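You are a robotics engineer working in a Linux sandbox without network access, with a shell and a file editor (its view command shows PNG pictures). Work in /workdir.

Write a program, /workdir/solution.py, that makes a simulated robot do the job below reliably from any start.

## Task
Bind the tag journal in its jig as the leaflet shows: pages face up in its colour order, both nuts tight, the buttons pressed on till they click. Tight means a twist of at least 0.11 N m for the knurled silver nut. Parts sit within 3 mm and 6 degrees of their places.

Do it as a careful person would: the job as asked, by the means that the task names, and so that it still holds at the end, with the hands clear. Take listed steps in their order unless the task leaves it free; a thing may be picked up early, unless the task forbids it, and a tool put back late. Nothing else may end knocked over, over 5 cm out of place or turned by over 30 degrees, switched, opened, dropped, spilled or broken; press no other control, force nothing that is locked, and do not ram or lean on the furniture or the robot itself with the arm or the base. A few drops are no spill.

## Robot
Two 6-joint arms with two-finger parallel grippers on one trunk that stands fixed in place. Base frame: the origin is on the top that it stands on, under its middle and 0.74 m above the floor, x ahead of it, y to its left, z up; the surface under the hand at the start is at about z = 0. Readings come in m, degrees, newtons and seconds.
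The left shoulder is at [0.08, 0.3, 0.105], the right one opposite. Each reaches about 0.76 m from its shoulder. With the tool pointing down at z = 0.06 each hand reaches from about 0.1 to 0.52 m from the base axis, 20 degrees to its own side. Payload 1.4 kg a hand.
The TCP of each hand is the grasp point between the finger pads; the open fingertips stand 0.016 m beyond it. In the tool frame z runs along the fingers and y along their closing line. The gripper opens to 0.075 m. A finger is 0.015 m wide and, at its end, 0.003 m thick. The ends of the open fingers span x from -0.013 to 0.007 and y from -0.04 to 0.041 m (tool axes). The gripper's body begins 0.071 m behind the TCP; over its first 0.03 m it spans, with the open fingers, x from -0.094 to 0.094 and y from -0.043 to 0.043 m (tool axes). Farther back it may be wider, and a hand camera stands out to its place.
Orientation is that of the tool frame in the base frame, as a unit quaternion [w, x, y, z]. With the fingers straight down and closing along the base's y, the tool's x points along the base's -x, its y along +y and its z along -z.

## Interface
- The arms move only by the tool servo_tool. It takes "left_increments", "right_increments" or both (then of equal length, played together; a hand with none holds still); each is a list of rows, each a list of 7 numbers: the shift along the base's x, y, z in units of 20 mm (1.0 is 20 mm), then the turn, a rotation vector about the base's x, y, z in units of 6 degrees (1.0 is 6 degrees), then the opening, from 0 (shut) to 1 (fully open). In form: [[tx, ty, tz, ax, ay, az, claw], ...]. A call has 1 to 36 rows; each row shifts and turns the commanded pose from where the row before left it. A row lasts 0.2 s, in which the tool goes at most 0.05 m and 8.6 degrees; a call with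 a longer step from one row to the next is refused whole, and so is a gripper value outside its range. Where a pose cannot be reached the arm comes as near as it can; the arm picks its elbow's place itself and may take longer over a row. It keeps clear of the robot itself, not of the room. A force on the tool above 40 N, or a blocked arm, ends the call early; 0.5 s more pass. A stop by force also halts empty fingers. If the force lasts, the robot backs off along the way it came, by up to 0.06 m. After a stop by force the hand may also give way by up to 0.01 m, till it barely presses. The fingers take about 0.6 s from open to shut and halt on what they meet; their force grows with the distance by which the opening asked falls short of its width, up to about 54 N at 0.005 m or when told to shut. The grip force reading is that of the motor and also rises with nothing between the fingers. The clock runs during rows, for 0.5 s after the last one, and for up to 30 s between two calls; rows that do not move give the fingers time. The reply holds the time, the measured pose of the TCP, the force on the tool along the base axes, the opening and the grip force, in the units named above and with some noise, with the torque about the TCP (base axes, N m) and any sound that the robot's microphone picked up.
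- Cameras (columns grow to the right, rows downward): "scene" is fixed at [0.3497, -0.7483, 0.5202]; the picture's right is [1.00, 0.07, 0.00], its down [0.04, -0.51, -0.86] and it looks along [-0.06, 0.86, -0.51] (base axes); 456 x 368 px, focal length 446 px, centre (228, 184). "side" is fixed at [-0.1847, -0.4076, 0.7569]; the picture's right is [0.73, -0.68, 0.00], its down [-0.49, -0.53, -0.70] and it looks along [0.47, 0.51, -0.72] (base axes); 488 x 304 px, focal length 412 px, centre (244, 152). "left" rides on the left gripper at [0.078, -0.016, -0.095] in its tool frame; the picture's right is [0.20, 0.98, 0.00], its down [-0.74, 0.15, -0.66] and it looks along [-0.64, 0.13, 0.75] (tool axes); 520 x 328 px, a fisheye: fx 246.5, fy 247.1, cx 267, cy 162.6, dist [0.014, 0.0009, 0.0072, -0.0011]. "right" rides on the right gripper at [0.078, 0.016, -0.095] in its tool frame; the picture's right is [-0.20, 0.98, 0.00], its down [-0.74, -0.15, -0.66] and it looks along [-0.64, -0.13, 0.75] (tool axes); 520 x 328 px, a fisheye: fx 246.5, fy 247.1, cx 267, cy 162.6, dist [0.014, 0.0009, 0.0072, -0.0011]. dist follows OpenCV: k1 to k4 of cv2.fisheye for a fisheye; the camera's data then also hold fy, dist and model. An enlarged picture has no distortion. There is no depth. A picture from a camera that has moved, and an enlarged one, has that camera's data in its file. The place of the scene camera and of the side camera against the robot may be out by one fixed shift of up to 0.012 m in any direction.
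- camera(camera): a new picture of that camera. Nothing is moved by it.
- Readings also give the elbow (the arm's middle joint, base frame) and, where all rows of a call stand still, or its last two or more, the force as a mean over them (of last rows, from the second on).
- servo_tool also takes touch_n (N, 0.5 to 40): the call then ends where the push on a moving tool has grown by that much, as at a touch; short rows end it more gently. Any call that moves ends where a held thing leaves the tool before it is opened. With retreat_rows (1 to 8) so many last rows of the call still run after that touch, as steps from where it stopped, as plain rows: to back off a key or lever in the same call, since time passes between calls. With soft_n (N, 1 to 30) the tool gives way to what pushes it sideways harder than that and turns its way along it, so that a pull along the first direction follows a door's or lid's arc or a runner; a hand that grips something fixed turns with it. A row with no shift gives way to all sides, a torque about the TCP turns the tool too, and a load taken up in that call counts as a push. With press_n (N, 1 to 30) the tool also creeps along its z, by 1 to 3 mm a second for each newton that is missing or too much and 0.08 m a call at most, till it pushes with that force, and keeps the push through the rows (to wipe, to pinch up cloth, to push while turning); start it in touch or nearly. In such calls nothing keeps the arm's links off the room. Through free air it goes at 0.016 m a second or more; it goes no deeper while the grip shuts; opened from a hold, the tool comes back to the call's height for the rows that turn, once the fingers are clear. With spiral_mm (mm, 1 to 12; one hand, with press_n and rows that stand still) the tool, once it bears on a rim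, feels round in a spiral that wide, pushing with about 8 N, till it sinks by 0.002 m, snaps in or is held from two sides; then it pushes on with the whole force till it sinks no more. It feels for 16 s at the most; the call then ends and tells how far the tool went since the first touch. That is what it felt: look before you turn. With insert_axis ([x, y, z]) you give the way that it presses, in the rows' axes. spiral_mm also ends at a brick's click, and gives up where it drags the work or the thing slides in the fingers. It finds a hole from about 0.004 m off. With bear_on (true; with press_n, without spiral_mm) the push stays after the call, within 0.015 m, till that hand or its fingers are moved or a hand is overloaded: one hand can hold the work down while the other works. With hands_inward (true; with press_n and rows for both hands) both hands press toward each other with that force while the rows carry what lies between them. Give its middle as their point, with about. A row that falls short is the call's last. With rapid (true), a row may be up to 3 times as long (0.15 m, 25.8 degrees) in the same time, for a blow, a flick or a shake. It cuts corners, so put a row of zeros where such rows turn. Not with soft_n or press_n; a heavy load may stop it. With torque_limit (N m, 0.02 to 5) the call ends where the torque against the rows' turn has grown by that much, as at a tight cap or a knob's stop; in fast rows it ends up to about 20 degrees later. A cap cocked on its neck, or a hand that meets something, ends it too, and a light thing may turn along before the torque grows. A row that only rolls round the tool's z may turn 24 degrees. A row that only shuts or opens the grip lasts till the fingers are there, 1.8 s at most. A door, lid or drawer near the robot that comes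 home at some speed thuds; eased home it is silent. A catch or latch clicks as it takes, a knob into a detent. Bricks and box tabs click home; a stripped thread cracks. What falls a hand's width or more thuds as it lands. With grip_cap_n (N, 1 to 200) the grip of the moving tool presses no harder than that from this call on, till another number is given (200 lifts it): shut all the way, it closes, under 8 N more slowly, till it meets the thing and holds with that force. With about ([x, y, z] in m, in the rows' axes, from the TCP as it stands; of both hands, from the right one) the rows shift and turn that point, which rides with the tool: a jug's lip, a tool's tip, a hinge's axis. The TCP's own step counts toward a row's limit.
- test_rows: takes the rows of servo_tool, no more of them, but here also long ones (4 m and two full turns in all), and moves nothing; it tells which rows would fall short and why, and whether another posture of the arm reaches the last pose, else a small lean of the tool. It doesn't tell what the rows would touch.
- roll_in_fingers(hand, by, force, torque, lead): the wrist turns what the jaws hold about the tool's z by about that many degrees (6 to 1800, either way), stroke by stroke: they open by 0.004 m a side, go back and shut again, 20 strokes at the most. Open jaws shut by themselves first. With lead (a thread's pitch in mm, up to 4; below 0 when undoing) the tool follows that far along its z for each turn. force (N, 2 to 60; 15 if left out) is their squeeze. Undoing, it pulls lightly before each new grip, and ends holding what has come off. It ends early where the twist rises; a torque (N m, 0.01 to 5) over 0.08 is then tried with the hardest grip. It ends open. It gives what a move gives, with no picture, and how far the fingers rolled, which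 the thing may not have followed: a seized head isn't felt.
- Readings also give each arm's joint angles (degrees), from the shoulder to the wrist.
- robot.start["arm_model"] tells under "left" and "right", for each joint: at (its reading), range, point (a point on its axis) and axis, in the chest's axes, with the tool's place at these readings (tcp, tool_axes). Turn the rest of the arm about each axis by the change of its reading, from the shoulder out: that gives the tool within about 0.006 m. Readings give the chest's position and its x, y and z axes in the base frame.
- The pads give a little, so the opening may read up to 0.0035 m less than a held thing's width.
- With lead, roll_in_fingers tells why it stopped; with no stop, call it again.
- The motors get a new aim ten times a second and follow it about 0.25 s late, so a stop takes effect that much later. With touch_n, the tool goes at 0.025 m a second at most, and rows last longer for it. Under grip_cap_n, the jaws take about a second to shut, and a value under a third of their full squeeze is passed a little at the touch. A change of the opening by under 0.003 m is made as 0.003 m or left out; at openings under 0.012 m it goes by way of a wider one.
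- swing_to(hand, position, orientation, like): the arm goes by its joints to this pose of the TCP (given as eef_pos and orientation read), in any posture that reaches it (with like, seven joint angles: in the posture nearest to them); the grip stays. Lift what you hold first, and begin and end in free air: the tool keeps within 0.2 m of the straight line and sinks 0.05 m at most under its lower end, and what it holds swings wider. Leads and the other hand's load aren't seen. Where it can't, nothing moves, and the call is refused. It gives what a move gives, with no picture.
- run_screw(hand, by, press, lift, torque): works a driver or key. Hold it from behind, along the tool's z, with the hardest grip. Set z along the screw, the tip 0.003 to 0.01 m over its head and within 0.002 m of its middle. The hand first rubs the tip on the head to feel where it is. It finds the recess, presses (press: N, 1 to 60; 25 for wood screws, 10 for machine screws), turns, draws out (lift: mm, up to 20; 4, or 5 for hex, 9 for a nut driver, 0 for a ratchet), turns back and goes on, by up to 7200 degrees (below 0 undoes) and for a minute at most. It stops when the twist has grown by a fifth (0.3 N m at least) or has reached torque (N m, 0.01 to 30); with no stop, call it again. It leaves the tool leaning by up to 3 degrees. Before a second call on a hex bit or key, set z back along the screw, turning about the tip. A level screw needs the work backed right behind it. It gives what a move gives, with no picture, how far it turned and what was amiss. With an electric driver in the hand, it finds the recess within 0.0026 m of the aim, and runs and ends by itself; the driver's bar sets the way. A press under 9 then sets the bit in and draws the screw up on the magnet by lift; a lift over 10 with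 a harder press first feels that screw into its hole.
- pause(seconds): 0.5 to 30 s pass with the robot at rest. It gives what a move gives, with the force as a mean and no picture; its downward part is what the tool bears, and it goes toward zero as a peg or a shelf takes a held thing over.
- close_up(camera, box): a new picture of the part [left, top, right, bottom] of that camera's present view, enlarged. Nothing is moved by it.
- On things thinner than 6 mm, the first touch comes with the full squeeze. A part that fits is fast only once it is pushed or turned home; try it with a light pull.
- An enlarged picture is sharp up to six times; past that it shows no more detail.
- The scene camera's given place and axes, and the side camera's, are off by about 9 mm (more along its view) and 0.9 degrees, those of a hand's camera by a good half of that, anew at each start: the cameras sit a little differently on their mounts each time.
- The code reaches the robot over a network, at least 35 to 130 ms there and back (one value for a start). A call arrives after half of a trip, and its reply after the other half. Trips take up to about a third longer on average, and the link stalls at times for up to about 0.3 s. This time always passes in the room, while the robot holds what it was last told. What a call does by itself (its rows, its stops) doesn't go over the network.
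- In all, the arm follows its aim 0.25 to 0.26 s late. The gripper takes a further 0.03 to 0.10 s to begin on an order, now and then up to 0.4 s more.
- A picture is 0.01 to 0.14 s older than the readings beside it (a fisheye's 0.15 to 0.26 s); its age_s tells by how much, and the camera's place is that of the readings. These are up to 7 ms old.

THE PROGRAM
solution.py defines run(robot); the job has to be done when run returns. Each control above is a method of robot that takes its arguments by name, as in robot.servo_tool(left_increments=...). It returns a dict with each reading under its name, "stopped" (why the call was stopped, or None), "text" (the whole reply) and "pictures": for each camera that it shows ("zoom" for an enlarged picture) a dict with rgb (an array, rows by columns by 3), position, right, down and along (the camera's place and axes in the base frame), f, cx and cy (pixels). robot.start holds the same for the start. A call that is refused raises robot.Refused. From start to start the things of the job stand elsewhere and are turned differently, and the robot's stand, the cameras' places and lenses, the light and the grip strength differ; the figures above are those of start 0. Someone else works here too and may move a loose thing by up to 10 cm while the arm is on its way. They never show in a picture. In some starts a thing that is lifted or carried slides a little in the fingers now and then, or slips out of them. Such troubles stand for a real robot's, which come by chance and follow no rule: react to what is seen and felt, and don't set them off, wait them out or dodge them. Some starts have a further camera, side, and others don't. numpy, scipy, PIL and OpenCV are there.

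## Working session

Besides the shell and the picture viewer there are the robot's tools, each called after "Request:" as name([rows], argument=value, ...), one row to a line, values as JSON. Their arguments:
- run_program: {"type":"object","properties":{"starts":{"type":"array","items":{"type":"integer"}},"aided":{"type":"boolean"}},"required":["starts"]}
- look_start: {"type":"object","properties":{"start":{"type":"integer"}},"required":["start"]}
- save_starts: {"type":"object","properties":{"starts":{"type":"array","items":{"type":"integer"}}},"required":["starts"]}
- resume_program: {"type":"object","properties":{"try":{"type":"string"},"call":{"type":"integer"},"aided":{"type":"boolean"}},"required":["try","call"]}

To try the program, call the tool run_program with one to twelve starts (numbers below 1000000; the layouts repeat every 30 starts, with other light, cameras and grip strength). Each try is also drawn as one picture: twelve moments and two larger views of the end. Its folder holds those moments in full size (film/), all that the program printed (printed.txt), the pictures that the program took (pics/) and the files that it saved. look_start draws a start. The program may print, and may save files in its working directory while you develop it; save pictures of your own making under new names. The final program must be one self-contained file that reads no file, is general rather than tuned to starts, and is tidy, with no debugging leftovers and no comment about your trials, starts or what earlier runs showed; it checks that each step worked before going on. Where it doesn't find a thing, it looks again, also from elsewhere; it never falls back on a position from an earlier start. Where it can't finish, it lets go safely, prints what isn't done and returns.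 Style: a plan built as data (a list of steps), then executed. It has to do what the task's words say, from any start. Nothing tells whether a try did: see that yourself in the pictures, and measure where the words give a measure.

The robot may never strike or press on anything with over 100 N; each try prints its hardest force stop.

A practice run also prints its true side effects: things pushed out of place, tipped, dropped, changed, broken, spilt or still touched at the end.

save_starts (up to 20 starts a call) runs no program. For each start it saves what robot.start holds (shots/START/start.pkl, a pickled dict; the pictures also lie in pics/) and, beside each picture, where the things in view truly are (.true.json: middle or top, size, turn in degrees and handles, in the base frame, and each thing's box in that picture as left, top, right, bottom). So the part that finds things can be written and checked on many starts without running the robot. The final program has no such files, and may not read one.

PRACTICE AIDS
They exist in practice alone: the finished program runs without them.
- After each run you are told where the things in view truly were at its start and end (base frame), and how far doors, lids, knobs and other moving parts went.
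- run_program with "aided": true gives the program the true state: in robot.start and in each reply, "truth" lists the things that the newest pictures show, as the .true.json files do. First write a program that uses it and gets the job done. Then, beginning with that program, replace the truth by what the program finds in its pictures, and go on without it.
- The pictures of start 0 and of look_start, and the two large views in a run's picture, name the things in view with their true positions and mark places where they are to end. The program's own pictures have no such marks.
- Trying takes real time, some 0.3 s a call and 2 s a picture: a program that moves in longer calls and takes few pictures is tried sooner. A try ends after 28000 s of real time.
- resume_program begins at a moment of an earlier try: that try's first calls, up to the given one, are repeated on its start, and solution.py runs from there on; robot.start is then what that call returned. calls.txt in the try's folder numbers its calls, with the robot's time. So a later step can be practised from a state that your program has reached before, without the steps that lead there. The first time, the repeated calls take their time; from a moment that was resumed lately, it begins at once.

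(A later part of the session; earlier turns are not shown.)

```bash
cd /workdir && cat src/f_bench.py
```

```text
# ---------------------------------------------------------------- the things on the bench

class Thing:
    """Something that has been seen. Its pose is kept in the tool's frame while an arm holds it."""

    def __init__(self, name, shape, local=np.eye(4), holder=None):
        self.name, self.shape, self.local, self.holder = name, shape, local, holder
        self.levelled = self.fitted = False

    def correct(self, step):
        self.local = nudged(self.local, step)

    @property
    def kind(self):
        return PARTS[self.name].kind

    @property
    def round(self):
        return self.shape.symmetry == 0

    @property
    def small(self):
        return self.shape.symmetry != 1

    @property
    def loose(self):
        return not (self.holder or self.fitted)

    @property
    def pose(self):
        return self.holder.tool @ self.local if self.holder else self.local

    @property
    def middle(self):
        return apply(self.pose, self.shape.middle)

    @property
    def corners(self):
        return apply(self.pose, self.shape.corners)

    def slopes(self):
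        if not self.holder:
            return [(self, np.eye(6))]
        return self.holder.geometry.slopes(self.pose[:3, 3]) + [(self, rotated(self.holder.tool[:3, :3]))]

    def gap(self, points):
        """How far the points are from the thing's outline, seen from above it."""
        flat, corners = apply(inverse(self.pose), points)[..., :2], self.shape.corners[:, :2]
        return np.linalg.norm(flat - flat.clip(corners.min(0), corners.max(0)), axis=-1)


# How far a thing may have moved since it was last seen: not at all, or hardly, a little and much.
UNMOVED = [np.zeros((6, 6))]
MOVED = [spread(0.15 * MM, 0.3 * DEG), spread(1.5 * MM, 3 * DEG), spread(4 * MM, 10 * DEG)]


class Bench:
    """Keeps track of the parts with the hands' cameras."""

    def __init__(self, robot):
        self.belief = Belief()
        self.arms = [Arm(robot, side, self.belief) for side in ("left", "right")]
        self.things, self.stands, self.lost, self.fingers = [], [], {}, {}
        for arm in self.arms:
            self.fingers[arm] = Thing("fingers", fingers_shape(FULL_OPENING), holder=arm)
            self.belief.renew(self.fingers[arm], spread(0.2 * MM, 0.3 * DEG))

    def named(self, name):
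        return [thing for thing in self.things if thing.name == name]

    @property
    def jig(self):
        return self.named("jig")[0]

    def park(self, arm):
        if arm.tool[1, 3] * arm.sense < 0.42 or arm.tool[2, 3] < 0.11:
            arm.travel(pose((0.27, 0.46 * arm.sense, 0.125), hand_down(120 * DEG * arm.sense)))

    def make_way_for(self, arm):
        self.park(self.arms[arm is self.arms[0]])

    # -------- bookkeeping

    def add(self, name, T, covariance, arm):
        """Notes a part that the arm's camera sees at the pose T."""
        thing = Thing(name, PARTS[name].kind.shape, T)
        self.things.append(thing)
        self.belief.renew(thing, covariance)
        self.belief.recast(thing, thing.slopes() + arm.geometry.camera_slopes(T[:3, 3]))
        return thing

    def forget(self, thing):
        self.hand_over(thing, None)
        self.lost[thing.name] = thing.middle
        self.things.remove(thing)
        self.belief.drop(thing)

    def hand_over(self, thing, holder):
        """From now on the thing goes with that arm's tool, or, with None, stays where it is."""
        T, slopes = thing.pose, thing.slopes()
        if thing.holder:
            thing.holder.held = None
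        if holder:
            holder.held = thing
            slopes = through(rotated(holder.tool[:3, :3].T),
                             slopes + through(-np.eye(6), holder.geometry.slopes(T[:3, 3])))
        thing.holder, thing.local, thing.levelled = holder, inverse(holder.tool) @ T if holder else T, False
        self.belief.recast(thing, slopes)

    def attach(self, thing, base, place, covariance):
        """From now on the thing is taken to sit at that place on the base, give or take."""
        thing.local, thing.fitted = base.pose @ place, True
        self.belief.renew(thing, covariance)
        self.belief.recast(thing, thing.slopes() + through(carried(base.pose[:3, :3] @ place[:3, 3]), base.slopes()))

    def unsettle(self, thing, covariance):
        self.belief.renew(thing, covariance, kept=1.0)

    # -------- measuring

    def view(self, arm, picture, subject=None):
        blockers = [(fingers_shape(arm.reading("opening")), arm.tool)]
        blockers += [(thing.shape, thing.pose) for thing in self.things if thing is not subject and not thing.loose]
        if not subject or subject.name not in ("jig", "posts"):
            blockers += [(JIG.shape, jig.pose) for jig in self.named("jig")]
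        return View(picture, arm.geometry.camera, blockers)

    def zoom(self, arm, points, margin=8):
        """An enlarged picture of the part of the camera's view in which the points lie."""
        pixels = arm.lens.project(apply(inverse(arm.geometry.camera), points)).clip(20, arm.lens.size - 20)
        middle, half = (pixels.min(0) + pixels.max(0)) / 2, np.maximum(np.ptp(pixels, axis=0) / 2 + margin, 36)
        return arm.picture(np.clip([middle - half, middle + half], 0, arm.lens.size).astype(int).ravel().tolist())

    def observe(self, arm, picture, thing, moves=UNMOVED, least=0.62, share=0.1):
        """Learns from the thing's edges in the picture. Tells if it is there; None if it is out of view."""
        view, place = self.view(arm, picture, thing), thing.pose[:3, 3]
        slopes = thing.slopes() + through(-np.eye(6), arm.geometry.camera_slopes(place))
        sight = place - view.eye
        pixel = np.linalg.norm(sight) / picture.focal[0]
        floor = spread(0.1 * MM + 0.7 * pixel, 2.5 * DEG) if thing.round else spread(0.06 * MM + 0.25 * pixel, 0.1 * DEG)
        floor[:3, :3] += np.outer(sight, sight) * (0.001 + np.sqrt(floor[0, 0]) / np.ptp(thing.shape.corners[:, 1])) ** 2
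        best, top_merit = None, 0.0
        for rank, move in enumerate(moves):
            sighting = view.fit(thing.shape, thing.pose, 2 * (self.belief.doubt(slopes) + floor + move))
            if sighting is None or sighting.share < share:
                if rank == 0:
                    return None
                continue
            share = max(share, 0.7 * sighting.share)
            sizes, ways = np.linalg.eigh(sighting.information)
            root = (ways * np.sqrt(sizes.clip(1e-3))).T
            residual = root @ between(thing.pose, sighting.pose) + np.linalg.solve(root.T, sighting.pull)
            noise = np.eye(6) + root @ floor @ root.T
            surprise = self.belief.surprise(through(root, slopes), residual, noise + root @ move @ root.T)
            merit = sighting.quality - 0.04 * rank - 0.003 * surprise
            if sighting.quality > least + 0.05 * rank and surprise < 50 and merit > top_merit:
                best, top_merit = (rank, through(root, slopes), residual, noise), merit
            if top_merit > 0.88 and surprise < 15:
                break
        if best is None:
            return False
        self.unsettle(thing, moves[best[0]])
        self.belief.learn(*best[1:])
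        if thing.loose and (best[0] or not thing.levelled):
            self._level(thing)
        return True

    def _level(self, thing):
        """Takes the thing to lie flat on one of the bench's levels, once only one of them suits it."""
        slopes, noise = [(thing, np.eye(6)[2:5])], spread(0.4 * MM, 0.15 * DEG)[2:5, 2:5]
        levels = [JIG_TOP] if thing.name == "jig" else [TABLE_TOP, BOARD_TOP] + [STAND_TOP] * (not thing.round)
        residuals = [np.r_[level - thing.pose[2, 3], np.cross(thing.pose[:3, 2], EZ)[:2]] for level in levels]
        surprises = np.array([self.belief.surprise(slopes, residual, noise) for residual in residuals])
        thing.levelled = surprises.min() < 12 and np.sum(surprises < surprises.min() + 12) == 1
        if thing.levelled:
            self.belief.learn(slopes, residuals[surprises.argmin()], noise)

    def look(self, arm):
        """A wide picture, from which the fingers and the flat things near by are measured again."""
        picture = arm.picture()
        if arm.claw == 1:
            self.observe(arm, picture, self.fingers[arm], least=0.8, share=0.35)
        for thing in self.things:
            if thing.loose and not thing.round and np.linalg.norm(thing.middle - picture.read[:3, 3]) < 0.33:
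                self.observe(arm, picture, thing, least=0.8, share=0.6)
        return picture

    def check(self, arm, thing):
        """Looks closely at a thing and tells whether it is there; follows it if it has moved a little."""
        return bool(self.observe(arm, self.zoom(arm, thing.corners, margin=14), thing, MOVED))


# ---------------------------------------------------------------- searching

# Places from which an arm looks round: x, y to its own side, heading of the camera's side, lean.
FIRST_LOOKS = [(0.30, 0.24, 90, 0), (0.30, 0.11, 90, 0), (0.27, -0.01, 90, 10), (0.17, 0.13, 170, 0),
               (0.30, 0.37, 90, 0)]
FURTHER_LOOKS = [(0.30, 0.42, 180, 0), (0.28, 0.52, 270, 0), (0.40, 0.52, 210, 12), (0.40, 0.40, 240, 12),
                 (0.40, 0.28, 60, -12), (0.40, 0.16, 60, -12), (0.40, 0.08, 120, 12), (0.24, 0.22, 180, 0),
                 (0.08, 0.16, 60, 0), (0.08, 0.16, 120, 0), (0.24, 0.52, 210, 0), (0.08, 0.52, 150, -12),
                 (0.08, 0.52, 330, 0)]
LOOK_HEIGHT = 0.12


def lookout(arm, x, y, heading, lean):
    return pose((x, y * arm.sense, LOOK_HEIGHT), hand_down(heading * DEG * arm.sense, lean * DEG))


def tipped(guesses, *angles):
    """The guesses, tipped about their middles by each of the angles and to all sides."""
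    return [(kind, swung(apply(T, kind.shape.middle), (x, y, 0)) @ T) for kind, T in guesses for angle in angles
            for x, y in ring(0, 0, angle * DEG, 1 + round(11 * abs(np.sin(angle * DEG)) ** 0.5))]


def deepened(covariance, sight, share):
    """The covariance with more doubt along the line of sight."""
    return covariance + np.pad(np.outer(sight, sight), (0, 3)) * share ** 2


def small_attempts(kinds, spot, eye, depth_doubt):
    """For round parts seen at a spot: lying flat, there or beside it, or aslant, or on their rim or face."""
    flat = [(kind, pose(spot - kind.shape.middle)) for kind in kinds]
    nuts, buttons = ([guess for guess in flat if (guess[0] is NUT) == wanted] for wanted in (True, False))
    turned = nuts + [(kind, T @ flat_pose(0, 0, 0, yaw * DEG)) for kind, T in buttons for yaw in (0, 10, 20)]
    beside = [(kind, shifted(T, (x, y, 0))) for kind, T in turned for x, y in ring(0, 0, 0.45 * kind.width, 5)]
    level, anyhow = (deepened(spread(4 * MM, np.array(angles) * DEG), spot - eye, depth_doubt)
                     for angles in ((5, 5, 3), (12, 12, 12)))
    return [(turned, level), (beside, level), (tipped(nuts, 40, 88) + tipped(buttons, 22), anyhow),
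            (tipped(buttons, 55, 90, 125, 155, 180), anyhow)]


def own_colour(view, kind, T):
    """The colour that a part at T shows, or None.

    From the side only a nut is known, by the gleam of its facets; a button's back has to show its dark hole.
    """
    eye = apply(inverse(T), view.eye)
    if kind.shape.sidelong(eye):
        side = np.array([[(x, y, z) for z in (3, 5.5, 8)] for x, y in ring(0, 0, 8, 48) if unit(eye[:2]) @ (x, y) > 3])
        shades = sampled(view.picture.rgb, view.project(apply(T, side * MM))).astype(float)
        striped = shades.mean(1).std(0).mean() > 20 + 4 * shades.std(1).mean()
        return np.median(shades, axis=(0, 1)) if kind is NUT and striped else None
    colour, hole = view.colour(apply(T, kind.face * (1, 1, eye[2] > 0))), view.colour(apply(T, band(1.2, 0)))
    if colour is None or eye[2] > 0 or kind in REVERSIBLE:
        return colour
    return colour if hole is not None and hole.max() < 0.8 * colour.max() + 15 else None


def convincing(view, kind, sighting):
    """Whether enough of the kind's edges are matched. Seen edge on, a flat part matches any straight line."""
    shape, eye = kind.shape, apply(inverse(sighting.pose), view.eye)
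    if sighting.share < 0.55 or apply(sighting.pose, shape.middle)[2] < -12 * MM:
        return False
    if shape.symmetry == 0:
        return sighting.quality > (0.68 if shape.sidelong(eye) else 0.76)
    return abs(unit(eye - shape.middle)[2]) > 0.3 and sighting.quality > (0.76 if shape.symmetry == 1 else 0.81)


def recognise(view, attempts, names):
    """Name, pose and covariance of the part that fits best in the first attempt in which one fits.

    An attempt is a list of (kind, pose) guesses and their covariance.
    """
    for guesses, covariance in attempts:
        found = []
        for kind, T in guesses:
            sighting = view.fit(kind.shape, T, covariance)
            if sighting and convincing(view, kind, sighting):
                colour = own_colour(view, kind, sighting.pose)
                found += [(sighting.quality, name, sighting.pose, covariance / 4) for name in names
                          if PARTS[name].kind is kind and looks_like(name, colour)]
        if found:
            return max(found, key=lambda entry: entry[0])[1:]
    return None


class Scout:
    """Finds the parts that are missing."""

    def __init__(self, bench):
        self.bench, self.dead_ends = bench, []

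    def missing(self):
        return [name for name, part in PARTS.items() if len(self.bench.named(name)) < part.count]

    def _taken(self, place, family, thorough):
        """Whether a known thing accounts for what is seen at a place; a lost one may lie on top of others."""
        if any(LEAFLET.distance(apply(inverse(jig.pose), place * (1, 1, 0) + 10 * MM * EZ)) < -5 * MM
               for jig in self.bench.named("jig")):
            return True
        if thorough:
            return any(thing.kind in family and (thing.loose or thing.round)
                       and np.linalg.norm(thing.middle - place) < 14 * MM for thing in self.bench.things)
        return any(thing.gap(place) < 4 * MM for thing in self.bench.things if not thing.holder)

    def _identify(self, arm, attempts):
        """Enlarges a spot and notes the missing part that is there, if there is one."""
        picture = self.bench.zoom(arm, np.vstack([apply(T, kind.shape.corners) for kind, T in attempts[0][0]]))
        best = recognise(self.bench.view(arm, picture), attempts, self.missing())
        if best:
            self.bench.observe(arm, picture, self.bench.add(*best, arm))
        return best is not None

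    def _seek_flat(self, arm, picture, family, kinds, thorough):
        covariance = spread(np.array([3, 3, 7]) * MM, np.array([7, 7, 3] if thorough else [2, 2, 3]) * DEG)
        view, hints, middle = self.bench.view(arm, picture), [], kinds[0].shape.middle
        for level in JIG_TOP + np.array([0, 18, 36] if thorough else [0]) * MM:
            for T in view.flat_candidates(kinds[0], level):
                place = apply(T, middle)
                if np.linalg.norm(place - view.eye) < 0.35 and not self._taken(place, family, thorough):
                    hints += [view.fit(kind.shape, T, covariance) for kind in kinds]
        hints = [hint for hint in hints if hint and hint.share > 0.6 and hint.quality > (0.5 if thorough else 0.7)]
        tried = []
        for hint in sorted(hints, key=lambda hint: -hint.quality):
            T = arm.geometry.camera @ inverse(view.camera) @ hint.pose
            colour = view.colour(apply(hint.pose, kinds[0].face))
            fresh = not any(within(T, other, 2 * MM, 3 * DEG) for other in tried)
            wanted = any(hint.quality > 0.7 or looks_like(name, colour)
                         for name in self.missing() if PARTS[name].kind in kinds)
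            if fresh and wanted and len(tried) < 8 and not self._taken(apply(T, middle), family, thorough):
                flat = [(kind, T) for kind in kinds]
                anyhow = deepened(spread(4 * MM, 10 * DEG), apply(T, middle) - view.eye, 0.05)
                self._identify(arm, [(flat, covariance)] + [(tipped(flat, 22, 45, 75), anyhow)] * thorough)
                tried.append(T)

    def _seek_small(self, arm, picture, family, kinds, thorough):
        view = self.bench.view(arm, picture)
        spots = [spot for spot in view.small_candidates(BOARD_TOP + 3 * MM)
                 if np.linalg.norm(spot - view.eye) < 0.3 and not self._taken(spot, family, thorough)
                 and sum(np.linalg.norm(spot - tried) < 12 * MM for tried in self.dead_ends) < 3]
        spots.sort(key=lambda spot: any(shape.distance(apply(inverse(T), spot)) < 10 * MM for shape, T in self.bench.stands))
        for spot in spots[:8 if thorough else 5]:
            attempts = small_attempts(kinds, spot, view.eye, 0.08 if thorough else 0.03)
            wanted = any(PARTS[name].kind in kinds for name in self.missing())
            if wanted and not self._taken(spot, family, thorough) and not self._identify(arm, attempts):
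                self.dead_ends.append(spot)

    def _seek_on_posts(self, arm):
        """Tries whether a missing flat part hangs on the posts or leans on their tips."""
        kinds = {PARTS[name].kind for name in self.missing()} & {PAGE, COVER, SPACER, BAR}
        for jig in self.bench.named("jig"):
            guesses = [(kind, jig.pose @ pose(EZ * height * MM, turn(-EY * pitch * DEG))) for kind in kinds
                       for height in (THREAD_FOOT - 2, POST_HEIGHT) for pitch in (0, 7, 14, 21)]
            if guesses and np.linalg.norm(jig.pose[:3, 3] - arm.tool[:3, 3]) < 0.16:
                self._identify(arm, [(guesses, spread(3 * MM, 4 * DEG))])

    def _seek(self, arm, T, thorough=False):
        """Looks for all that is missing, with the tool at T or as near to it as it gets."""
        self.bench.make_way_for(arm)
        with suppress(Trouble):
            arm.travel(T)
        arm.open()
        picture = self.bench.look(arm)
        if thorough:
            self._seek_on_posts(arm)
        for method, family in ((self._seek_flat, [JIG]), (self._seek_flat, [PAGE]), (self._seek_flat, [COVER]),
                               (self._seek_flat, [SPACER, BAR]), (self._seek_small, [NUT, SMALL_BUTTON, LARGE_BUTTON])):
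            kinds = [kind for kind in family if any(PARTS[name].kind is kind for name in self.missing())]
            if kinds:
                method(arm, picture, family, kinds, thorough)

    def survey(self):
        bench = self.bench
        for arm, place in itertools.product(bench.arms, FIRST_LOOKS):
            self._seek(arm, lookout(arm, *place))
        for arm, place in itertools.product(bench.arms[::-1], FURTHER_LOOKS):
            if self.missing():
                self._seek(arm, lookout(arm, *place))
        self.find("jig").shape = FRAME
        bench.stands = [(TAG_STANDS if thing.shape.symmetry == 1 else STRIP_STAND, raised(thing.pose, STAND_TOP - thing.pose[2, 3]))
                        for thing in bench.things if not thing.round and thing.name != "jig" and thing.pose[2, 3] > JIG_TOP]

    def _lookouts(self, place):
        """Arms and poses from which to search: round the place first, then everywhere."""
        general = [(arm, lookout(arm, *spot)) for arm in self.bench.arms for spot in FIRST_LOOKS + FURTHER_LOOKS]
        if place is None:
            return general
        near = [(arm, arm.above(arm.tool, CLEAR_HEIGHT)) for arm in self.bench.arms
                if np.linalg.norm(arm.tool[:2, 3] - place[:2]) < 0.1]
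        arm = self.bench.arms[int(place[1] < 0)]
        foot = arm.chain.points[0]
        for angle, back in ((0, 40), (85, 80), (-85, 80), (0, 130), (0, -50)):
            rotation = hand_down(arm.easy_heading(place) + angle * DEG)
            span = (place + rotation[:, 0] * back * MM - foot)[:2]
            position = foot[:2] + unit(span) * np.clip(np.linalg.norm(span), 0.18, 0.42)
            if position[0] > 0.14:
                near.append((arm, pose((*position, LOOK_HEIGHT), rotation)))
        return near + sorted(general, key=lambda entry: np.linalg.norm(apply(entry[1], -0.06 * EX) - place))

    def find(self, name):
        """A loose part of that name; one that has strayed from its stand comes first."""
        self.dead_ends = []
        for arm, T in self._lookouts(self.bench.lost.get(name)):
            if name in self.missing():
                self._seek(arm, T, thorough=True)
        known = [thing for thing in self.bench.named(name) if thing.loose]
        if not known:
            raise Trouble(f"no {name} is to be seen")
        return min(known, key=lambda thing: (thing.levelled and thing.pose[2, 3] > JIG_TOP, -thing.pose[1, 3]))
```

```bash
cd /workdir && cat src/h_job.py
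```

```text
# ---------------------------------------------------------------- the job

PLATE_GRIP = 25                 # N
FLEX = 0.22 * MM                # by which the tool reads too low for each newton that it presses with
FIRMEST_PRESS = 34              # N, on a button
SNUG, TIGHT = 0.11, 0.17        # N m, on a nut
POST_SIDES = {"first": POST_Y * MM, "second": -POST_Y * MM}
AIMS = np.array([(0, 0, 0), (0, 0, 0), (1, 0, 0), (-1, 0, 0), (0, 1, 0), (0, -1, 0),
                 (1, 1, 0), (-1, -1, 0), (1, -1, 0), (-1, 1, 0)]) * 1.2 * MM


class Binder:
    """Carries out the steps of the plan. Each step raises Trouble unless it is seen or felt to have worked."""

    def __init__(self, robot):
        self.bench = Bench(robot)
        self.scout, self.planner = Scout(self.bench), Planner(self.bench)
        self.posts, self.stud = Thing("posts", POSTS), Thing("stud", STUD)
        self.pile, self.nuts = 0.0, {}

    # -------- fetching

    def _take(self, thing, route):
        """Picks the thing up. False if it turns out to lie elsewhere than the route was made for."""
        bench, arm, planned = self.bench, route.arm, thing.pose

        def goal(height):
            if thing.round:
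                return shifted(route.start, thing.middle - apply(planned, thing.shape.middle) + EZ * height)
            return raised(thing.pose @ inverse(planned) @ route.start, height)

        def still_there():
            if not bench.check(arm, thing):
                bench.forget(thing)
                return False
            return within(goal(0), route.start, 6 * MM, 8 * DEG) and thing.pose[:3, 2] @ planned[:3, 2] > np.cos(8 * DEG)

        arm.travel(goal(55 * MM))
        arm.open(route.opening)
        bench.look(arm)
        if not still_there():
            return False
        arm.glide(goal(np.ptp(thing.corners[:, 2]) + 8 * MM))
        if not still_there():
            return False
        arm.glide(goal(2 * MM), speed=2 * CREEP)
        if not still_there():
            return False
        arm.glide(goal(0), speed=CREEP)
        before = arm.tool
        if not within(before, goal(0), 6 * MM, 6 * DEG):
            raise Trouble(f"the hand did not get to the {thing.name}")
        arm.grip(HARDEST_GRIP if thing.round else PLATE_GRIP)
        exact = route.rest is None or not thing.small
        if arm.span < 5 * MM or exact and not arm.grips(thing):
            raise Trouble(f"the fingers did not close on the {thing.name}")
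        bench.hand_over(thing, arm)
        dragged = np.abs((inverse(before) @ arm.tool)[:3, 3])
        bench.unsettle(thing, spread(np.array([0.5, 1.5, 0.4]) * MM + dragged, 0.7 * DEG))
        arm.glide(raised(arm.tool, 28 * MM))
        if not bench.check(arm, thing) and exact:
            raise Trouble(f"the {thing.name} does not sit in the fingers as it should")
        return True

    def _release(self, arm):
        self.bench.hand_over(arm.held, None)
        arm.open(arm.span + 11 * MM)
        arm.glide(raised(arm.tool, 25 * MM))

    def _put_down(self, arm, rests):
        thing = arm.held
        T = next((T for rest in rests if (T := self.planner.letting_go(arm, rest)) is not None), None)
        if T is None:
            raise Trouble(f"there is nowhere to put the {thing.name} down")
        goal = T @ inverse(thing.local)
        floor = arm.lowest(goal) + 0.5 * MM
        arm.travel(raised(goal, 20 * MM))
        self.bench.check(arm, thing)
        arm.glide(raised(goal, floor + 5 * MM - arm.lowest(goal)))
        arm.glide(raised(goal, floor - arm.lowest(goal)), speed=CREEP)
        self._release(arm)
        if tilt(thing.kind, thing.pose[:3, 2]) < 55:
            thing.local = nudged(thing.local, np.r_[0, 0, 0, righting(thing.pose[:3, 2])])
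        if thing.pose[2, 2] < 0 and thing.kind in REVERSIBLE:
            thing.local = thing.local @ swung(thing.shape.middle, EY * np.pi)
        self.bench.unsettle(thing, MOVED[1])
        if not self.bench.check(arm, thing):
            self.bench.forget(thing)

    def _fetch(self, name, seat, lift):
        """Returns an arm that holds a part of that name and can bring it to the seat from that much higher."""
        for _ in range(8):
            thing = self.scout.find(name)
            route = self.planner.way(thing, seat, lift)
            try:
                if not self._take(thing, route):
                    continue
            except Trouble:
                self.planner.mishaps.append((route.start, MISHAP_COST))
                raise
            if route.rest is None:
                return route.arm
            self._put_down(route.arm, [route.rest] + self.planner.rests(thing))
        raise Trouble(f"the {name} could not be taken")

    # -------- setting a part on posts or on a stud

    def _sight(self, arm, pins, thing):
        """Measures the jig, the pins and the thing that goes on them in one picture."""
        bench, jig = self.bench, self.bench.jig
        if pins is self.posts:
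            scene = apply(jig.pose, np.array(block((-20, 23), (-42, 42), (0, POST_HEIGHT))) * MM)
        else:
            scene = apply(pins.pose, np.array(block((-20, 20), (-28, 28), [0])) * MM)
        near_end = thing.corners[thing.shape.corners[:, 0] > -20 * MM]
        picture = bench.zoom(arm, np.vstack([scene, near_end, apply(thing.pose, -8 * MM * EX)]))
        if thing.fitted:
            bench.observe(arm, picture, thing, [spread(np.array([0.15, 0.15, 0.3]) * MM, 0.2 * DEG)])
        elif not bench.observe(arm, picture, thing, MOVED) and not bench.check(arm, thing):
            raise Trouble(f"the {thing.name} has shifted in the fingers")
        if pins is self.posts:
            bench.observe(arm, picture, jig, share=0.05)
        else:
            bench.observe(arm, picture, bench.named("red cover")[0])
        bench.observe(arm, picture, pins, share=0.12 if pins is self.posts else 0.6)

    def _sinks(self, arm, goal):
        """Lowers the part past the pins' tips, where it is at the goal, and tells whether it went on."""
        idle = arm.thrust
        for _ in range(7):
            arm.push(goal, 2.5 * MM)
            force = arm.thrust - idle
            if goal[2, 3] - arm.tool[2, 3] - FLEX * max(force, 0) > 3.5 * MM:
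                return True
            if force > 9:
                break
        return False

    def _slip_on(self, arm, pins, seat, tips):
        """Starts the held part on the pins. Seat and the tips' height are in the pins' frame.

        Returns the part's pose on its seat, turned as suits the arm.
        """
        thing, rise = arm.held, tips - seat[2, 3]
        T = self.planner.placing(arm, thing, inverse(thing.local), pins.pose @ seat, rise + 10 * MM)[1]
        if T is None:
            raise Trouble(f"the {thing.name} sits awkwardly in the fingers")
        seat, clicks = inverse(pins.pose) @ T, arm.clicks

        def goal(height, shift=0.0):
            return shifted(pins.pose @ raised(seat, rise + height) @ inverse(thing.local), shift)

        if thing.round:
            aside = -unit(goal(0)[:3, 0] * (1, 1, 0)) * thing.kind.width * 0.7
        else:
            aside = -pins.pose[:3, 0] * (30 if goal(0)[:3, 0] @ pins.pose[:3, 0] > 0 else 50) * MM
        arm.travel(goal(14 * MM, aside))
        for aim in AIMS:
            self._sight(arm, pins, thing)
            for height in (9, 5, 3):
                arm.glide(goal(height * MM, aim), speed=SLOW if height == 9 else CREEP)
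                self._sight(arm, pins, thing)
            if self._sinks(arm, goal(0, aim)) or arm.clicks > clicks:
                return seat
            arm.glide(goal(10 * MM, aim), goal(12 * MM, aside))
            self.bench.unsettle(pins, spread(np.array([0.4, 0.4, 0]) * MM, np.array([0, 0, 0.4]) * DEG))
        raise Trouble(f"the {thing.name} does not go on")

    def _lower(self, arm, seat):
        """Takes a plate down the posts to just above its seat.

        Where it catches on the step at the foot of their thread, it is lifted a little and tried again.
        """
        def goal(height, shift=0.0):
            return shifted(raised(seat, height - self.pile) @ inverse(arm.held.local), shift)

        for aim in np.vstack([AIMS / 2, AIMS[::-1]]):
            arm.follow([goal((THREAD_FOOT - 5.5) * MM, aim)], 2 * SLOW)
            if arm.tool[2, 3] < goal(max((THREAD_FOOT - 2) * MM, self.pile + 2 * MM))[2, 3]:
                break
            arm.glide(goal((THREAD_FOOT + 5) * MM))
        else:
            raise Trouble(f"the {arm.held.name} sticks on the posts")
        arm.follow([arm.above(goal(self.pile + 1.5 * MM), seat[2, 3] + MM)], 4 * CREEP)

    def _expect_posts(self):
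        play = spread(np.array([0.5, 0.5, 0.1]) * MM, np.array([0.1, 0.1, 0.5]) * DEG)
        self.bench.attach(self.posts, self.bench.jig, np.eye(4), play)

    def _confirm(self, arm, thing, pins, seat):
        """Makes sure that a part that has been let go lies on its seat."""
        allowed = (3.5 * MM, 12 * DEG) if thing.round else (2 * MM, 4 * DEG)
        for _ in range(2):
            self.bench.attach(thing, pins, seat, spread(0.8 * MM, 1 * DEG))
            if self.bench.check(arm, thing) and within(pins.pose @ seat, thing.pose, *allowed):
                return
            arm.glide(raised(arm.tool, 25 * MM))
        self.bench.forget(thing)
        raise Trouble(f"the {thing.name} is not seen in its place")

    # -------- the steps

    def survey(self):
        self.scout.survey()

    def thread(self, name):
        self._expect_posts()
        seat, tips = pose(EZ * self.pile), POST_HEIGHT * MM
        thing = self.scout.find(name)
        if any(within(self.posts.pose @ seat @ T, thing.pose, 3 * MM, 4 * DEG) for T in symmetries(thing.kind)):
            thing.fitted = True
        else:
            arm = self._fetch(name, raised(self.posts.pose @ seat, 3 * MM), tips - self.pile + 10 * MM)
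            thing = arm.held
            seat = raised(self._slip_on(arm, self.posts, raised(seat, 3 * MM), tips), -3 * MM)
            self._lower(arm, self.posts.pose @ seat)
            self._release(arm)
            self._confirm(arm, thing, self.posts, seat)
        self.pile += thing.kind.height

    def set_nut(self, side):
        self._expect_posts()
        seat = pose((0, POST_SIDES[side], (POST_HEIGHT - 6) * MM))
        arm = self._fetch("nut", self.posts.pose @ seat, 20 * MM)
        nut = arm.held
        self._slip_on(arm, self.posts, seat, POST_HEIGHT * MM)
        self._release(arm)
        self._confirm(arm, nut, self.posts, seat)
        self.nuts[side] = nut

    def _stroke(self, place):
        """The arm that can roll farthest round a place, and the tool's poses, from there, for a clockwise stroke."""
        strokes = []
        for arm, lean in itertools.product(self.bench.arms, (0, 4, 8, 12)):
            poses = [pose(rotation=hand_down(arm.easy_heading(place) + angle * DEG, lean * DEG)) @ pose(-12 * MM * EZ)
                     for angle in range(104, -105, -8)]
            cost = lean / 4 + np.linalg.norm(place - arm.chain.points[0])
            for reachable, run in itertools.groupby(poses, lambda T: arm.slack(shifted(T, place)) > 7 * DEG):
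                if reachable:
                    strokes.append((arm, list(run), cost))
        if not strokes:
            raise Trouble("no arm can turn the nut")
        return max(strokes, key=lambda stroke: len(stroke[1]) - stroke[2])[:2]

    def tighten(self, side, twist):
        """Turns a nut, stroke by stroke, till it has twice been felt to take that twist."""
        nut, opening, felt = self.nuts[side], NUT.width + 13 * MM, 0
        self._expect_posts()
        height = np.clip(nut.middle[2] - NUT.height / 2 - self.posts.pose[2, 3], self.pile - 2 * MM, self.pile + 3 * MM)
        self.bench.attach(nut, self.posts, pose((0, POST_SIDES[side], height)), spread(np.array([0.2, 0.2, 1]) * MM, DEG))
        arm, stroke = self._stroke(nut.middle)

        def goals(lift=0.0):
            level = self.posts.pose[2, 3] + self.pile
            level += np.clip(nut.middle[2] + 2.5 * MM - level, 6.5 * MM, 10.5 * MM)
            return [shifted(T, (*nut.middle[:2], level + lift)) for T in stroke]

        self.bench.make_way_for(arm)
        arm.travel(goals(22 * MM)[0])
        arm.open(opening)
        self._sight(arm, self.posts, nut)
        arm.glide(goals(3 * MM)[0], speed=3 * CREEP)
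        for _ in range(600 // len(stroke)):
            self._sight(arm, self.posts, nut)
            arm.glide(goals()[0], speed=CREEP)
            arm.grip(HARDEST_GRIP)
            if not arm.grips(nut):
                raise Trouble("the fingers did not close on the nut")
            as_gripped = pose(EX * (inverse(goals()[0]) @ arm.tool)[0, 3])
            for reading in arm.wind([T @ as_gripped for T in goals(-MM)], SNUG):
                felt += reading > twist
                if felt == 2:
                    break
            arm.open(opening)
            if felt == 2:
                arm.glide(raised(arm.tool, 25 * MM))
                return
            self._sight(arm, self.posts, nut)
            way_back = goals(4 * MM)[arm.progress(stroke)::-1]
            arm.glide(way_back[0], *way_back)
        raise Trouble("the nut does not get tight")

    def press_on(self, name):
        bench, cover = self.bench, self.bench.named("red cover")[0]
        bench.unsettle(cover, spread(np.array([0.5, 0.5, 0.3]) * MM, np.array([0.2, 0.2, 1.5]) * DEG))
        bench.attach(self.stud, cover, pose((STUD_X[name] * MM, 0, COVER.height)), spread(np.array([0.5, 0.5, 0.1]) * MM, 0))
        arm = self._fetch(name, self.stud.pose, 20 * MM)
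        button, clicks = arm.held, arm.clicks
        seat = self._slip_on(arm, self.stud, np.eye(4), STUD_HEIGHT * MM)
        home = self.stud.pose @ seat @ inverse(button.local)
        for _ in range(16):
            if arm.clicks > clicks or arm.thrust > FIRMEST_PRESS:
                break
            arm.push(home, 2 * MM)
        arm.follow([home], 3 * CREEP)
        if arm.clicks == clicks:
            raise Trouble(f"the {name} did not click")
        self._release(arm)
        bench.attach(button, self.stud, seat, MOVED[0])

    # -------- when something goes wrong

    def free_hands(self):
        """Puts down what a hand holds, notes what it has lost, and lifts both hands clear."""
        for arm in self.bench.arms:
            if arm.lost_hold:
                self.bench.forget(arm.held)
            if arm.held:
                self._put_down(arm, self.planner.rests(arm.held))
            elif arm.claw == 0:
                arm.open(arm.reading("opening") + 10 * MM)
            arm.travel(arm.above(arm.tool, CLEAR_HEIGHT))

    def withdraw(self):
        self.free_hands()
        for arm in self.bench.arms:
            self.bench.park(arm)
            arm.open()

    def achieves(self, step):
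        for attempt in range(5):
            try:
                if attempt:
                    self.free_hands()
                step.action(self, *step.arguments)
                return True
            except Trouble as trouble:
                print(f"{step.title}: {trouble}")
        return False


Step = namedtuple("Step", "title action arguments", defaults=[()])
PAGE_ORDER = ["black", "pink", "cream", "teal", "yellow", "purple"]
LAYERS = [name for colour in PAGE_ORDER for name in (f"{colour} page", "spacer")] + ["red cover", "brass bar"]
PLAN = ([Step("find the parts", Binder.survey)]
        + [Step(f"thread the {name} on the posts", Binder.thread, [name]) for name in LAYERS]
        + [Step("set on the first nut", Binder.set_nut, ["first"]),
           Step("run the first nut down", Binder.tighten, ["first", SNUG]),
           Step("set on the second nut", Binder.set_nut, ["second"]),
           Step("tighten the second nut", Binder.tighten, ["second", TIGHT]),
           Step("tighten the first nut", Binder.tighten, ["first", TIGHT]),
           Step("make sure of the second nut", Binder.tighten, ["second", TIGHT])]
        + [Step(f"press on the {name}", Binder.press_on, [name]) for name in STUD_X])
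LAST_STEP = Step("take the hands away", Binder.withdraw)


def run(robot):
    binder = Binder(robot)
    undone = list(itertools.dropwhile(binder.achieves, PLAN))
    if not binder.achieves(LAST_STEP):
        undone.append(LAST_STEP)
    print("Not done: " + "; ".join(step.title for step in undone) if undone else "The journal is bound.")
```

```bash
cd /workdir && cat src/g_reach.py; cat src/dev_hooks.py build.sh
```

```text
# ---------------------------------------------------------------- choosing arm and grasp

# start: the tool's pose on the thing where it lies; rest: where it goes for a while if not to its seat
Route = namedtuple("Route", "cost arm start opening rest", defaults=[None] * 4)
NO_ROUTE = Route(np.inf)
DETOUR_COST, MISHAP_COST = 45, 20
HEADINGS = np.arange(0, 360, 15) * DEG
LEANS = np.array(sorted(range(-48, 49, 8), key=abs)) * DEG


def symmetries(kind):
    """The moves that leave a part looking as it did."""
    count = kind.shape.symmetry or 24
    turns = [flat_pose(0, 0, 0, 2 * np.pi * k / count) for k in range(count)]
    return turns + [T @ swung(kind.shape.middle, EY * np.pi) for T in turns if kind is NUT]


def grasps(thing, T, fitting):
    """(cost, the tool's pose in the thing's frame) for the ways to hold a thing at T squarely.

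    For fitting, a plate is best held at its holes; elsewhere it tips in the fingers as it meets the posts.
    """
    found = []
    for lean in np.arange(-50, 51, 5) * DEG if thing.round else np.arange(-20, 36, 5) * DEG:
        if thing.round:
            pad = thing.shape.middle + EZ * min(abs(lean) / (30 * DEG), 1) * 2 * MM
            found.append((0, pose(pad, hand_down(np.arctan2(T[2, 1], T[2, 0]), lean)) @ pose(-PAD)))
            continue
        below = ((0 if thing.kind is BAR else 1.5) + 3 * abs(lean) if T[2, 3] > JIG_TOP else 1) * MM
        for heading, offset in itertools.product((0, np.pi), (0,) if thing.small else (0, 12, 25, 50)):
            rotation = hand_down(heading, lean)
            x, z = -offset * MM - rotation[0] @ PAD, -below - (FINGERTIPS @ rotation[2]).min()
            found.append((offset * (8 if fitting else 0.5) + 5 * (heading == 0), pose((x, 0, z), rotation)))
    return found


def slant(T):
    """The angle, in degrees, between the tool and straight down."""
    return np.arccos(np.clip(-T[2, 2], -1, 1)) / DEG


def tilt(kind, axis):
    """The angle, in degrees, by which a part with that axis is from lying right."""
    return np.arccos(np.clip(abs(axis[2]) if kind in REVERSIBLE else axis[2], -1, 1)) / DEG


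def tilt_cost(kind, axis):
    """Of letting a small part go like that: it falls flat, or comes to stand on its rim, or lies face down."""
    return np.interp(tilt(kind, axis), (0, 35, 50, 75, 90, 105, 125), (0, 70, 220, 190, 160, 190, 400))


def skew(thing, closing):
    """The angle, in degrees, by which fingers that close along that line are from lying flat on a small part."""
    shares = np.abs(closing @ thing.pose[:3, :3])
    return np.arccos(min(1, max(shares.max(), np.hypot(*shares[:2]) * thing.round))) / DEG


@lru_cache
def hand_points(*openings):
    """Points on the hand with each of the openings (mm), and the room that is wanted round each point."""
    shapes = [fingers_shape(opening * MM) for opening in openings]
    points = np.vstack([shape.samples[::2, :3] for shape in shapes] + [shape.corners for shape in shapes]
                       + [np.array(block((50, 100), (-45, 0, 45), [-71])) * MM])
    return points, 3 * MM + 0.25 * (16 * MM - points[:, 2])


def clearance(points, solids):
    return np.min([shape.distance(apply(inverse(T), points)) for shape, T in solids], axis=0)


class Planner:
    """Weighs the ways to pick a thing up and set it down, by reach, lean and room for the hand."""

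    def __init__(self, bench):
        self.bench, self.mishaps = bench, []

    def _obstacles(self, subject):
        jig = self.bench.jig
        return ([(LEAFLET, jig.pose), (POSTS, jig.pose)] + self.bench.stands
                + [(thing.shape, thing.pose) for thing in self.bench.things if thing is not subject])

    def _cost(self, arm, T, thing, width, spare, lift):
        """Of having the hand round the thing at T, and that much higher. Infinite where it cannot be."""
        steepest, least_slack = (50, 2.5) if thing.holder else (42, 6)
        if slant(T) > steepest or (slack := min(arm.slack(T), arm.slack(raised(T, lift))) / DEG) < least_slack:
            return np.inf
        points, room = hand_points(round(width / MM), round((width + spare) / MM))
        solids = self._obstacles(thing) + [(TABLE, np.eye(4)), (BOARD, self.bench.jig.pose)]
        crowding = (1 - clearance(apply(raised(T, 4 * MM), points), solids) / room).clip(0).max()
        strain = 0.5 * max(0, 25 - slack) + max(0, 10 - slack)
        return slant(T) + strain + 80 * crowding ** 2 if crowding < 1.1 else np.inf

    # -------- setting down

    def placing(self, arm, thing, grasp, seat, lift):
        """The cost and the thing's pose for the easiest way to bring it to the seat with that grasp."""
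        best = np.inf, None
        for symmetry in symmetries(thing.kind):
            cost = self._cost(arm, seat @ symmetry @ grasp, thing, thing.kind.width, 10 * MM, lift)
            if cost < best[0]:
                best = cost, seat @ symmetry
        return best

    def letting_go(self, arm, rest):
        """The pose at which the arm best lets its load go on a rest, or None. A small part may lie anyhow."""
        thing, best = arm.held, (np.inf, None)
        grasp = inverse(thing.local)
        if not thing.small:
            return self.placing(arm, thing, grasp, rest, 30 * MM)[1]
        for lean, heading in itertools.product(LEANS, HEADINGS):
            T = pose(rest[:3, 3], hand_down(heading, lean) @ thing.local[:3, :3]) @ pose(-thing.shape.middle)
            T = raised(T, rest[2, 3] - arm.lowest(T @ grasp))
            cost = tilt_cost(thing.kind, T[:3, 2]) + 20 * abs(T[:3, 1] @ rest[:3, 0]) * (not thing.round)
            if cost + abs(lean) / DEG < best[0]:
                cost += self._cost(arm, T @ grasp, thing, arm.span, 10 * MM, 30 * MM)
                best = min(best, (cost, T), key=lambda entry: entry[0])
        return best[1]

    def rests(self, thing):
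        """Poses at which the thing can be set down for a while, the best for both arms first."""
        bench = self.bench
        if not thing.small:
            others = [other for other in bench.things if other is not thing]
            vacant = [T for shape, T in bench.stands if shape.symmetry == 1
                      and all(other.gap(apply(T, thing.kind.face)).min() > 15 * MM for other in others)]
            return sorted(vacant, key=lambda T: np.linalg.norm(T[:2, 3]))
        found, solids = [], self._obstacles(thing)
        for x, y in itertools.product(np.arange(0.13, 0.42, 0.02), np.arange(-0.24, 0.25, 0.03)):
            around = np.c_[np.vstack([ring(x, y, 30 * MM, 12), (x, y)]), np.zeros(13)]
            on_board = clearance(around, [(BOARD, bench.jig.pose)]) < 0
            if on_board.all() == on_board.any() and bench.arms[0].body.distance(around[-1]) > 80 * MM:
                place = np.array([x, y, BOARD_TOP if on_board.all() else TABLE_TOP])
                room = min(clearance(place + EZ * 2 * MM, solids), 32 * MM + thing.kind.width / 2)
                found.append((np.hypot(x - 0.25, y) - 10 * room, pose(place, bench.jig.pose[:3, :3])))
        return [T for _, T in sorted(found, key=lambda entry: entry[0])[:6]]

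    # -------- picking up

    def _bettered(self, best, known, arm, thing, starts, width):
        """The best route so far, or a better one that begins with the tool at one of the starts."""
        for (narrow, spare), start in itertools.product(((0, 18 * MM), (8, 8 * MM)), starts):
            if known + narrow + slant(start) < best.cost - 0.5:
                cost = known + narrow + self._cost(arm, start, thing, width, spare, 30 * MM)
                cost += sum(price for mishap, price in self.mishaps if within(start, mishap, 15 * MM, 14 * DEG))
                best = min(best, Route(cost, arm, start, width + spare), key=lambda route: route.cost)
        return best

    def _route(self, thing, T, seat, lift, fitting=True):
        """The easiest way for one arm to bring the thing from the pose T to the seat."""
        best = NO_ROUTE
        for extra, grasp in sorted(grasps(thing, T, fitting), key=lambda entry: entry[0] + 2 * slant(entry[1])):
            starts = [T @ symmetry @ grasp for symmetry in symmetries(thing.kind)]
            for arm in self.bench.arms:
                if extra + min(map(slant, starts)) + 1.5 * slant(grasp) < best.cost:
                    known = extra + 1.5 * self.placing(arm, thing, grasp, seat, lift)[0]
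                    best = self._bettered(best, known, arm, thing, starts, thing.kind.width)
        return best

    def _rough_route(self, thing):
        """The easiest way to take a small part anyhow, so that it can be laid down as flat as may be."""
        best, (x, y, _) = NO_ROUTE, thing.pose[:3, 2 if thing.round else 1]
        for lean, heading in itertools.product(LEANS, HEADINGS + np.arctan2(y, x)):
            start = pose(thing.middle, hand_down(heading, lean)) @ pose(-PAD)
            width, axis = np.ptp(thing.corners @ start[:3, 1]), thing.pose[:3, 2] @ start[:3, :3]
            known = 1.5 * skew(thing, start[:3, 1])
            known += min(abs(last) / DEG + tilt_cost(thing.kind, hand_down(0, last) @ axis) for last in LEANS)
            for arm in self.bench.arms if 8 * MM < width < 60 * MM else []:
                best = self._bettered(best, known, arm, thing, [start], width)
        return best

    def _easiest(self, thing, seat, lift):
        direct = self._route(thing, thing.pose, seat, lift)
        rests = self.rests(thing) if direct.cost > DETOUR_COST else []
        rested = tilt(thing.kind, thing.pose[:3, 2]) < 20 and any(within(T, thing.pose, 20 * MM, np.inf) for T in rests)
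        if not rests or rested and direct.arm:
            return direct
        rough = thing.small and self._rough_route(thing)
        for rest in rests:
            first = rough or self._route(thing, thing.pose, rest, 30 * MM, fitting=False)
            if DETOUR_COST + first.cost < direct.cost:
                if DETOUR_COST + first.cost + self._route(thing, rest, seat, lift).cost < direct.cost:
                    return first._replace(rest=rest)
        return direct

    def way(self, thing, seat, lift):
        """The route that the thing takes next, with the other arm out of its way."""
        for _ in range(30):
            route = self._easiest(thing, seat, lift)
            if not route.arm:
                break
            self.bench.make_way_for(route.arm)
            if route.arm.clears_body(route.start):
                return route
            self.mishaps.append((route.start, np.inf))
        self.bench.forget(thing)
        raise Trouble(f"no arm can bring the {thing.name} from where it lies")

# dev only: tracing by wrapping
import traceback, builtins
np.set_printoptions(suppress=True, linewidth=200, precision=1, floatmode='fixed')
DEV = dict(rec=None, fits=[], lines=[], last=None, sur=[])
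def say(*a):
    DEV['lines'].append(f"[{len(DEV['rec'].log)-1}] " + ' '.join(map(str, a)))
def print(*a):
    builtins.print(*a); say('PRINT', *a)
def mmdeg(s): return np.asarray(s) / np.repeat([MM, DEG], 3)
def wrap(cls, name, after=None, before=None):
    if not hasattr(cls, name): return
    f = getattr(cls, name)
    def g(self, *a, **k):
        pre = before(self, *a, **k) if before else None
        try: r = f(self, *a, **k)
        except Trouble as e:
            say('TROUBLE in', name, e); raise
        if after: after(self, r, pre, *a, **k)
        return r
    setattr(cls, name, g)
def _fit(v, s, pre, shape, start, cov):
    DEV['fits'].append(s)
    if s is not None and (v.picture.dist is None or s.quality > .7):
        sm, _ = v._visible(shape, s.pose)
        DEV['rec'].note(px=v.project(apply(s.pose, sm[:, :3])).astype(np.float16), sure=sm[:, 7] > 0, q=s.quality)
wrap(View, 'fit', _fit)
def _sur(b, r, pre, slopes, res, noise):
    if len(res) == 6: DEV['sur'].append(round(r))
wrap(Belief, 'surprise', _sur)
TRUE = {'spacer': 'spacer', 'nut': 'nut', 'red cover': 'red front', 'brass bar': 'brass'}
def true_of(thing, reply=None):
    r = reply or DEV['rec'].log[-1][2]; key = TRUE.get(thing.name, thing.name.replace(' page', ' tag'))
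    c = [t for t in r.get('truth', []) if key in t['name']]
    if not c: return ''
    t = min(c, key=lambda t: np.linalg.norm(t['centre'] - thing.middle))
    return f"T{np.round((t['centre'] - thing.middle) / MM).astype(int).tolist()} y{t['yaw']:.0f} t{t['tilt']:.0f}".replace(', ', ',')
def _pre(b, arm, picture, thing, *a, **k):
    DEV['fits'], DEV['sur'] = [], []; return thing.pose
def _obs(b, r, pre, arm, picture, thing, *a, **k):
    F = [s for s in DEV['fits'] if s]
    if r is not None or picture.dist is None:
        s = max(F, key=lambda s: s.quality) if F else None
        say('   obs' if picture.dist is None else '     wide', arm.side[0], thing.name, r, *(('q' + '/'.join(f'{s.quality*100:.0f}' for s in F), f'sh{s.share:.2f} chi' + '/'.join(map(str, DEV['sur'])), mmdeg(between(pre, s.pose)), 'at', thing.local[:3, 3] / MM, 'L' * int(thing.levelled), true_of(thing)) if s else ()))
wrap(Bench, 'observe', _obs, _pre)
def _id(b, r, pre, arm, attempts):
    DEV['rec'].log[-1][2]['camera'] = arm.geometry.camera; DEV['rec'].log[-1][2]['guess'] = attempts[0][0][0][1]
    say('  identify', b.bench.things[-1].name if r else None, attempts[0][0][0][1][:3, 3] / MM, sorted([round(float(n['q']), 2) for n in DEV['rec'].log[-1][2].get('notes', [])])[::-1][:3], true_of(b.bench.things[-1]) if r else '')
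wrap(Scout, '_identify', _id)
def _servo(a, r, pre, path, **k):
    extra = [l[:90] for l in a.reply['text'].split('\n') if not l.startswith(('left_', 'right_', 'chest', 'time_s', 'left joints allow', 'right joints allow', 'truth'))]
    say('   servo', a.side[0], len(path), *k.values(), 'tool', a.tool[:3, 3] / MM, 'lag', between(a.aim, a.geometry.read)[:3] / MM, 'F', np.round(a.reply.get(a.side + '_mean force', a.reading('force'))).astype(int), 'Mz', a.reading('moment')[2], 'op', round(a.reading('opening') / MM, 1), a.reading('finger_force'), *extra)
wrap(Arm, '_servo', _servo)
wrap(Planner, 'way', lambda p, r, pre, thing, *a: say(' WAY', thing.name, thing.middle / MM, thing.pose[:3, 2] * 57, r.arm.side, 'cost', round(r.cost), 'z', r.start[:3, 2] * 57, 'x', r.start[:2, 0], 'op', round(r.opening / MM), '' if r.rest is None else ('REST', r.rest[:3, 3] / MM)))
wrap(Arm, 'clears_body', lambda a, r, pre, goal: DEV['rec'].log[-1][0] == 'test_rows' and say(' TEST', r, round(a._room(goal) / MM), DEV['rec'].log[-1][2]['text'][:130]))
wrap(Binder, '_sinks', lambda b, r, pre, arm, goal: say(' SINKS', arm.held.name, r, 'from', pre, 'to', between(goal, arm.tool)[:3] / MM), lambda b, arm, goal: between(goal, arm.tool)[:3] / MM)
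wrap(Binder, '_confirm', lambda b, r, pre, arm, thing, pins, seat: say(' SEATED', thing.name, mmdeg(between(pins.pose @ seat, thing.pose))))
wrap(Binder, 'achieves', lambda b, r, pre, step: r and step in PLAN and snapshot(b, (1 + [id(s) for s in PLAN].index(id(step)), step.title)), lambda b, step: say('STEP', step.title))
_find = Scout.find
def _find2(self, name):
    try: return _find(self, name)
    except Trouble as e: raise RuntimeError(f'DEV ABORT {e}')
Scout.find = _find2
def dev_run(robot, body):
    rec = DEV['rec'] = Recorder(robot, jpeg=True); t0 = time.process_time()
    try: body(rec)
    except Exception: print(traceback.format_exc()[-700:])
    finally:
        say('cpu', round(time.process_time() - t0)); rec.dump(); open('trace.txt', 'w').write('\n'.join(DEV['lines']) + '\n')
import sys, types, io, base64, zlib
def _module():
    sys.modules.setdefault(__name__, types.ModuleType(__name__)).__dict__.update(globals())
class _Pk(pickle.Pickler):
    def persistent_id(self, o): return 'robot' if isinstance(o, Recorder) else None
class _Un(pickle.Unpickler):
    def persistent_load(self, p): return DEV['rec']
    def find_class(self, m, n): return globals()[n] if isinstance(globals().get(n), type) and globals()[n].__module__ == __name__ else super().find_class(m, n)
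def snapshot(b, tag=''):
    _module(); f = io.BytesIO()
    for arm in b.bench.arms: arm.reply = {k: v for k, v in arm.reply.items() if k != 'pictures'}; arm.lens.rgb = None
    _Pk(f).dump(b); n = len(DEV['rec'].log) - 1 + DEV.get('base', 0)
    DEV.setdefault('states', {})[n] = (tag, zlib.compress(f.getvalue())); pickle.dump(DEV['states'], open('states.pkl', 'wb'))
    say('STATE', n, tag)
def restore():
    DEV['base'] = STATE_CALL
    b = _Un(io.BytesIO(zlib.decompress(base64.b64decode(STATE)))).load()
    for t in b.bench.things:
        t.shape = FRAME if t.name == 'jig' else t.kind.shape
    b.posts.shape, b.stud.shape = POSTS, STUD
    return b
_run = run
def _resume(robot):
    b = restore(); undone = list(itertools.dropwhile(b.achieves, PLAN[STATE_STEP:STATE_END]))
    b.achieves(LAST_STEP); print('undone', [s.title for s in undone])
def run(robot): dev_run(robot, _resume if 'STATE' in globals() else _run)
#!/bin/bash
# usage: build.sh tail.py
cat src/[a-h]_*.py src/dev_rec.py src/dev_hooks.py "$@" > solution.py
python -c "import ast;ast.parse(open('solution.py').read())"
```

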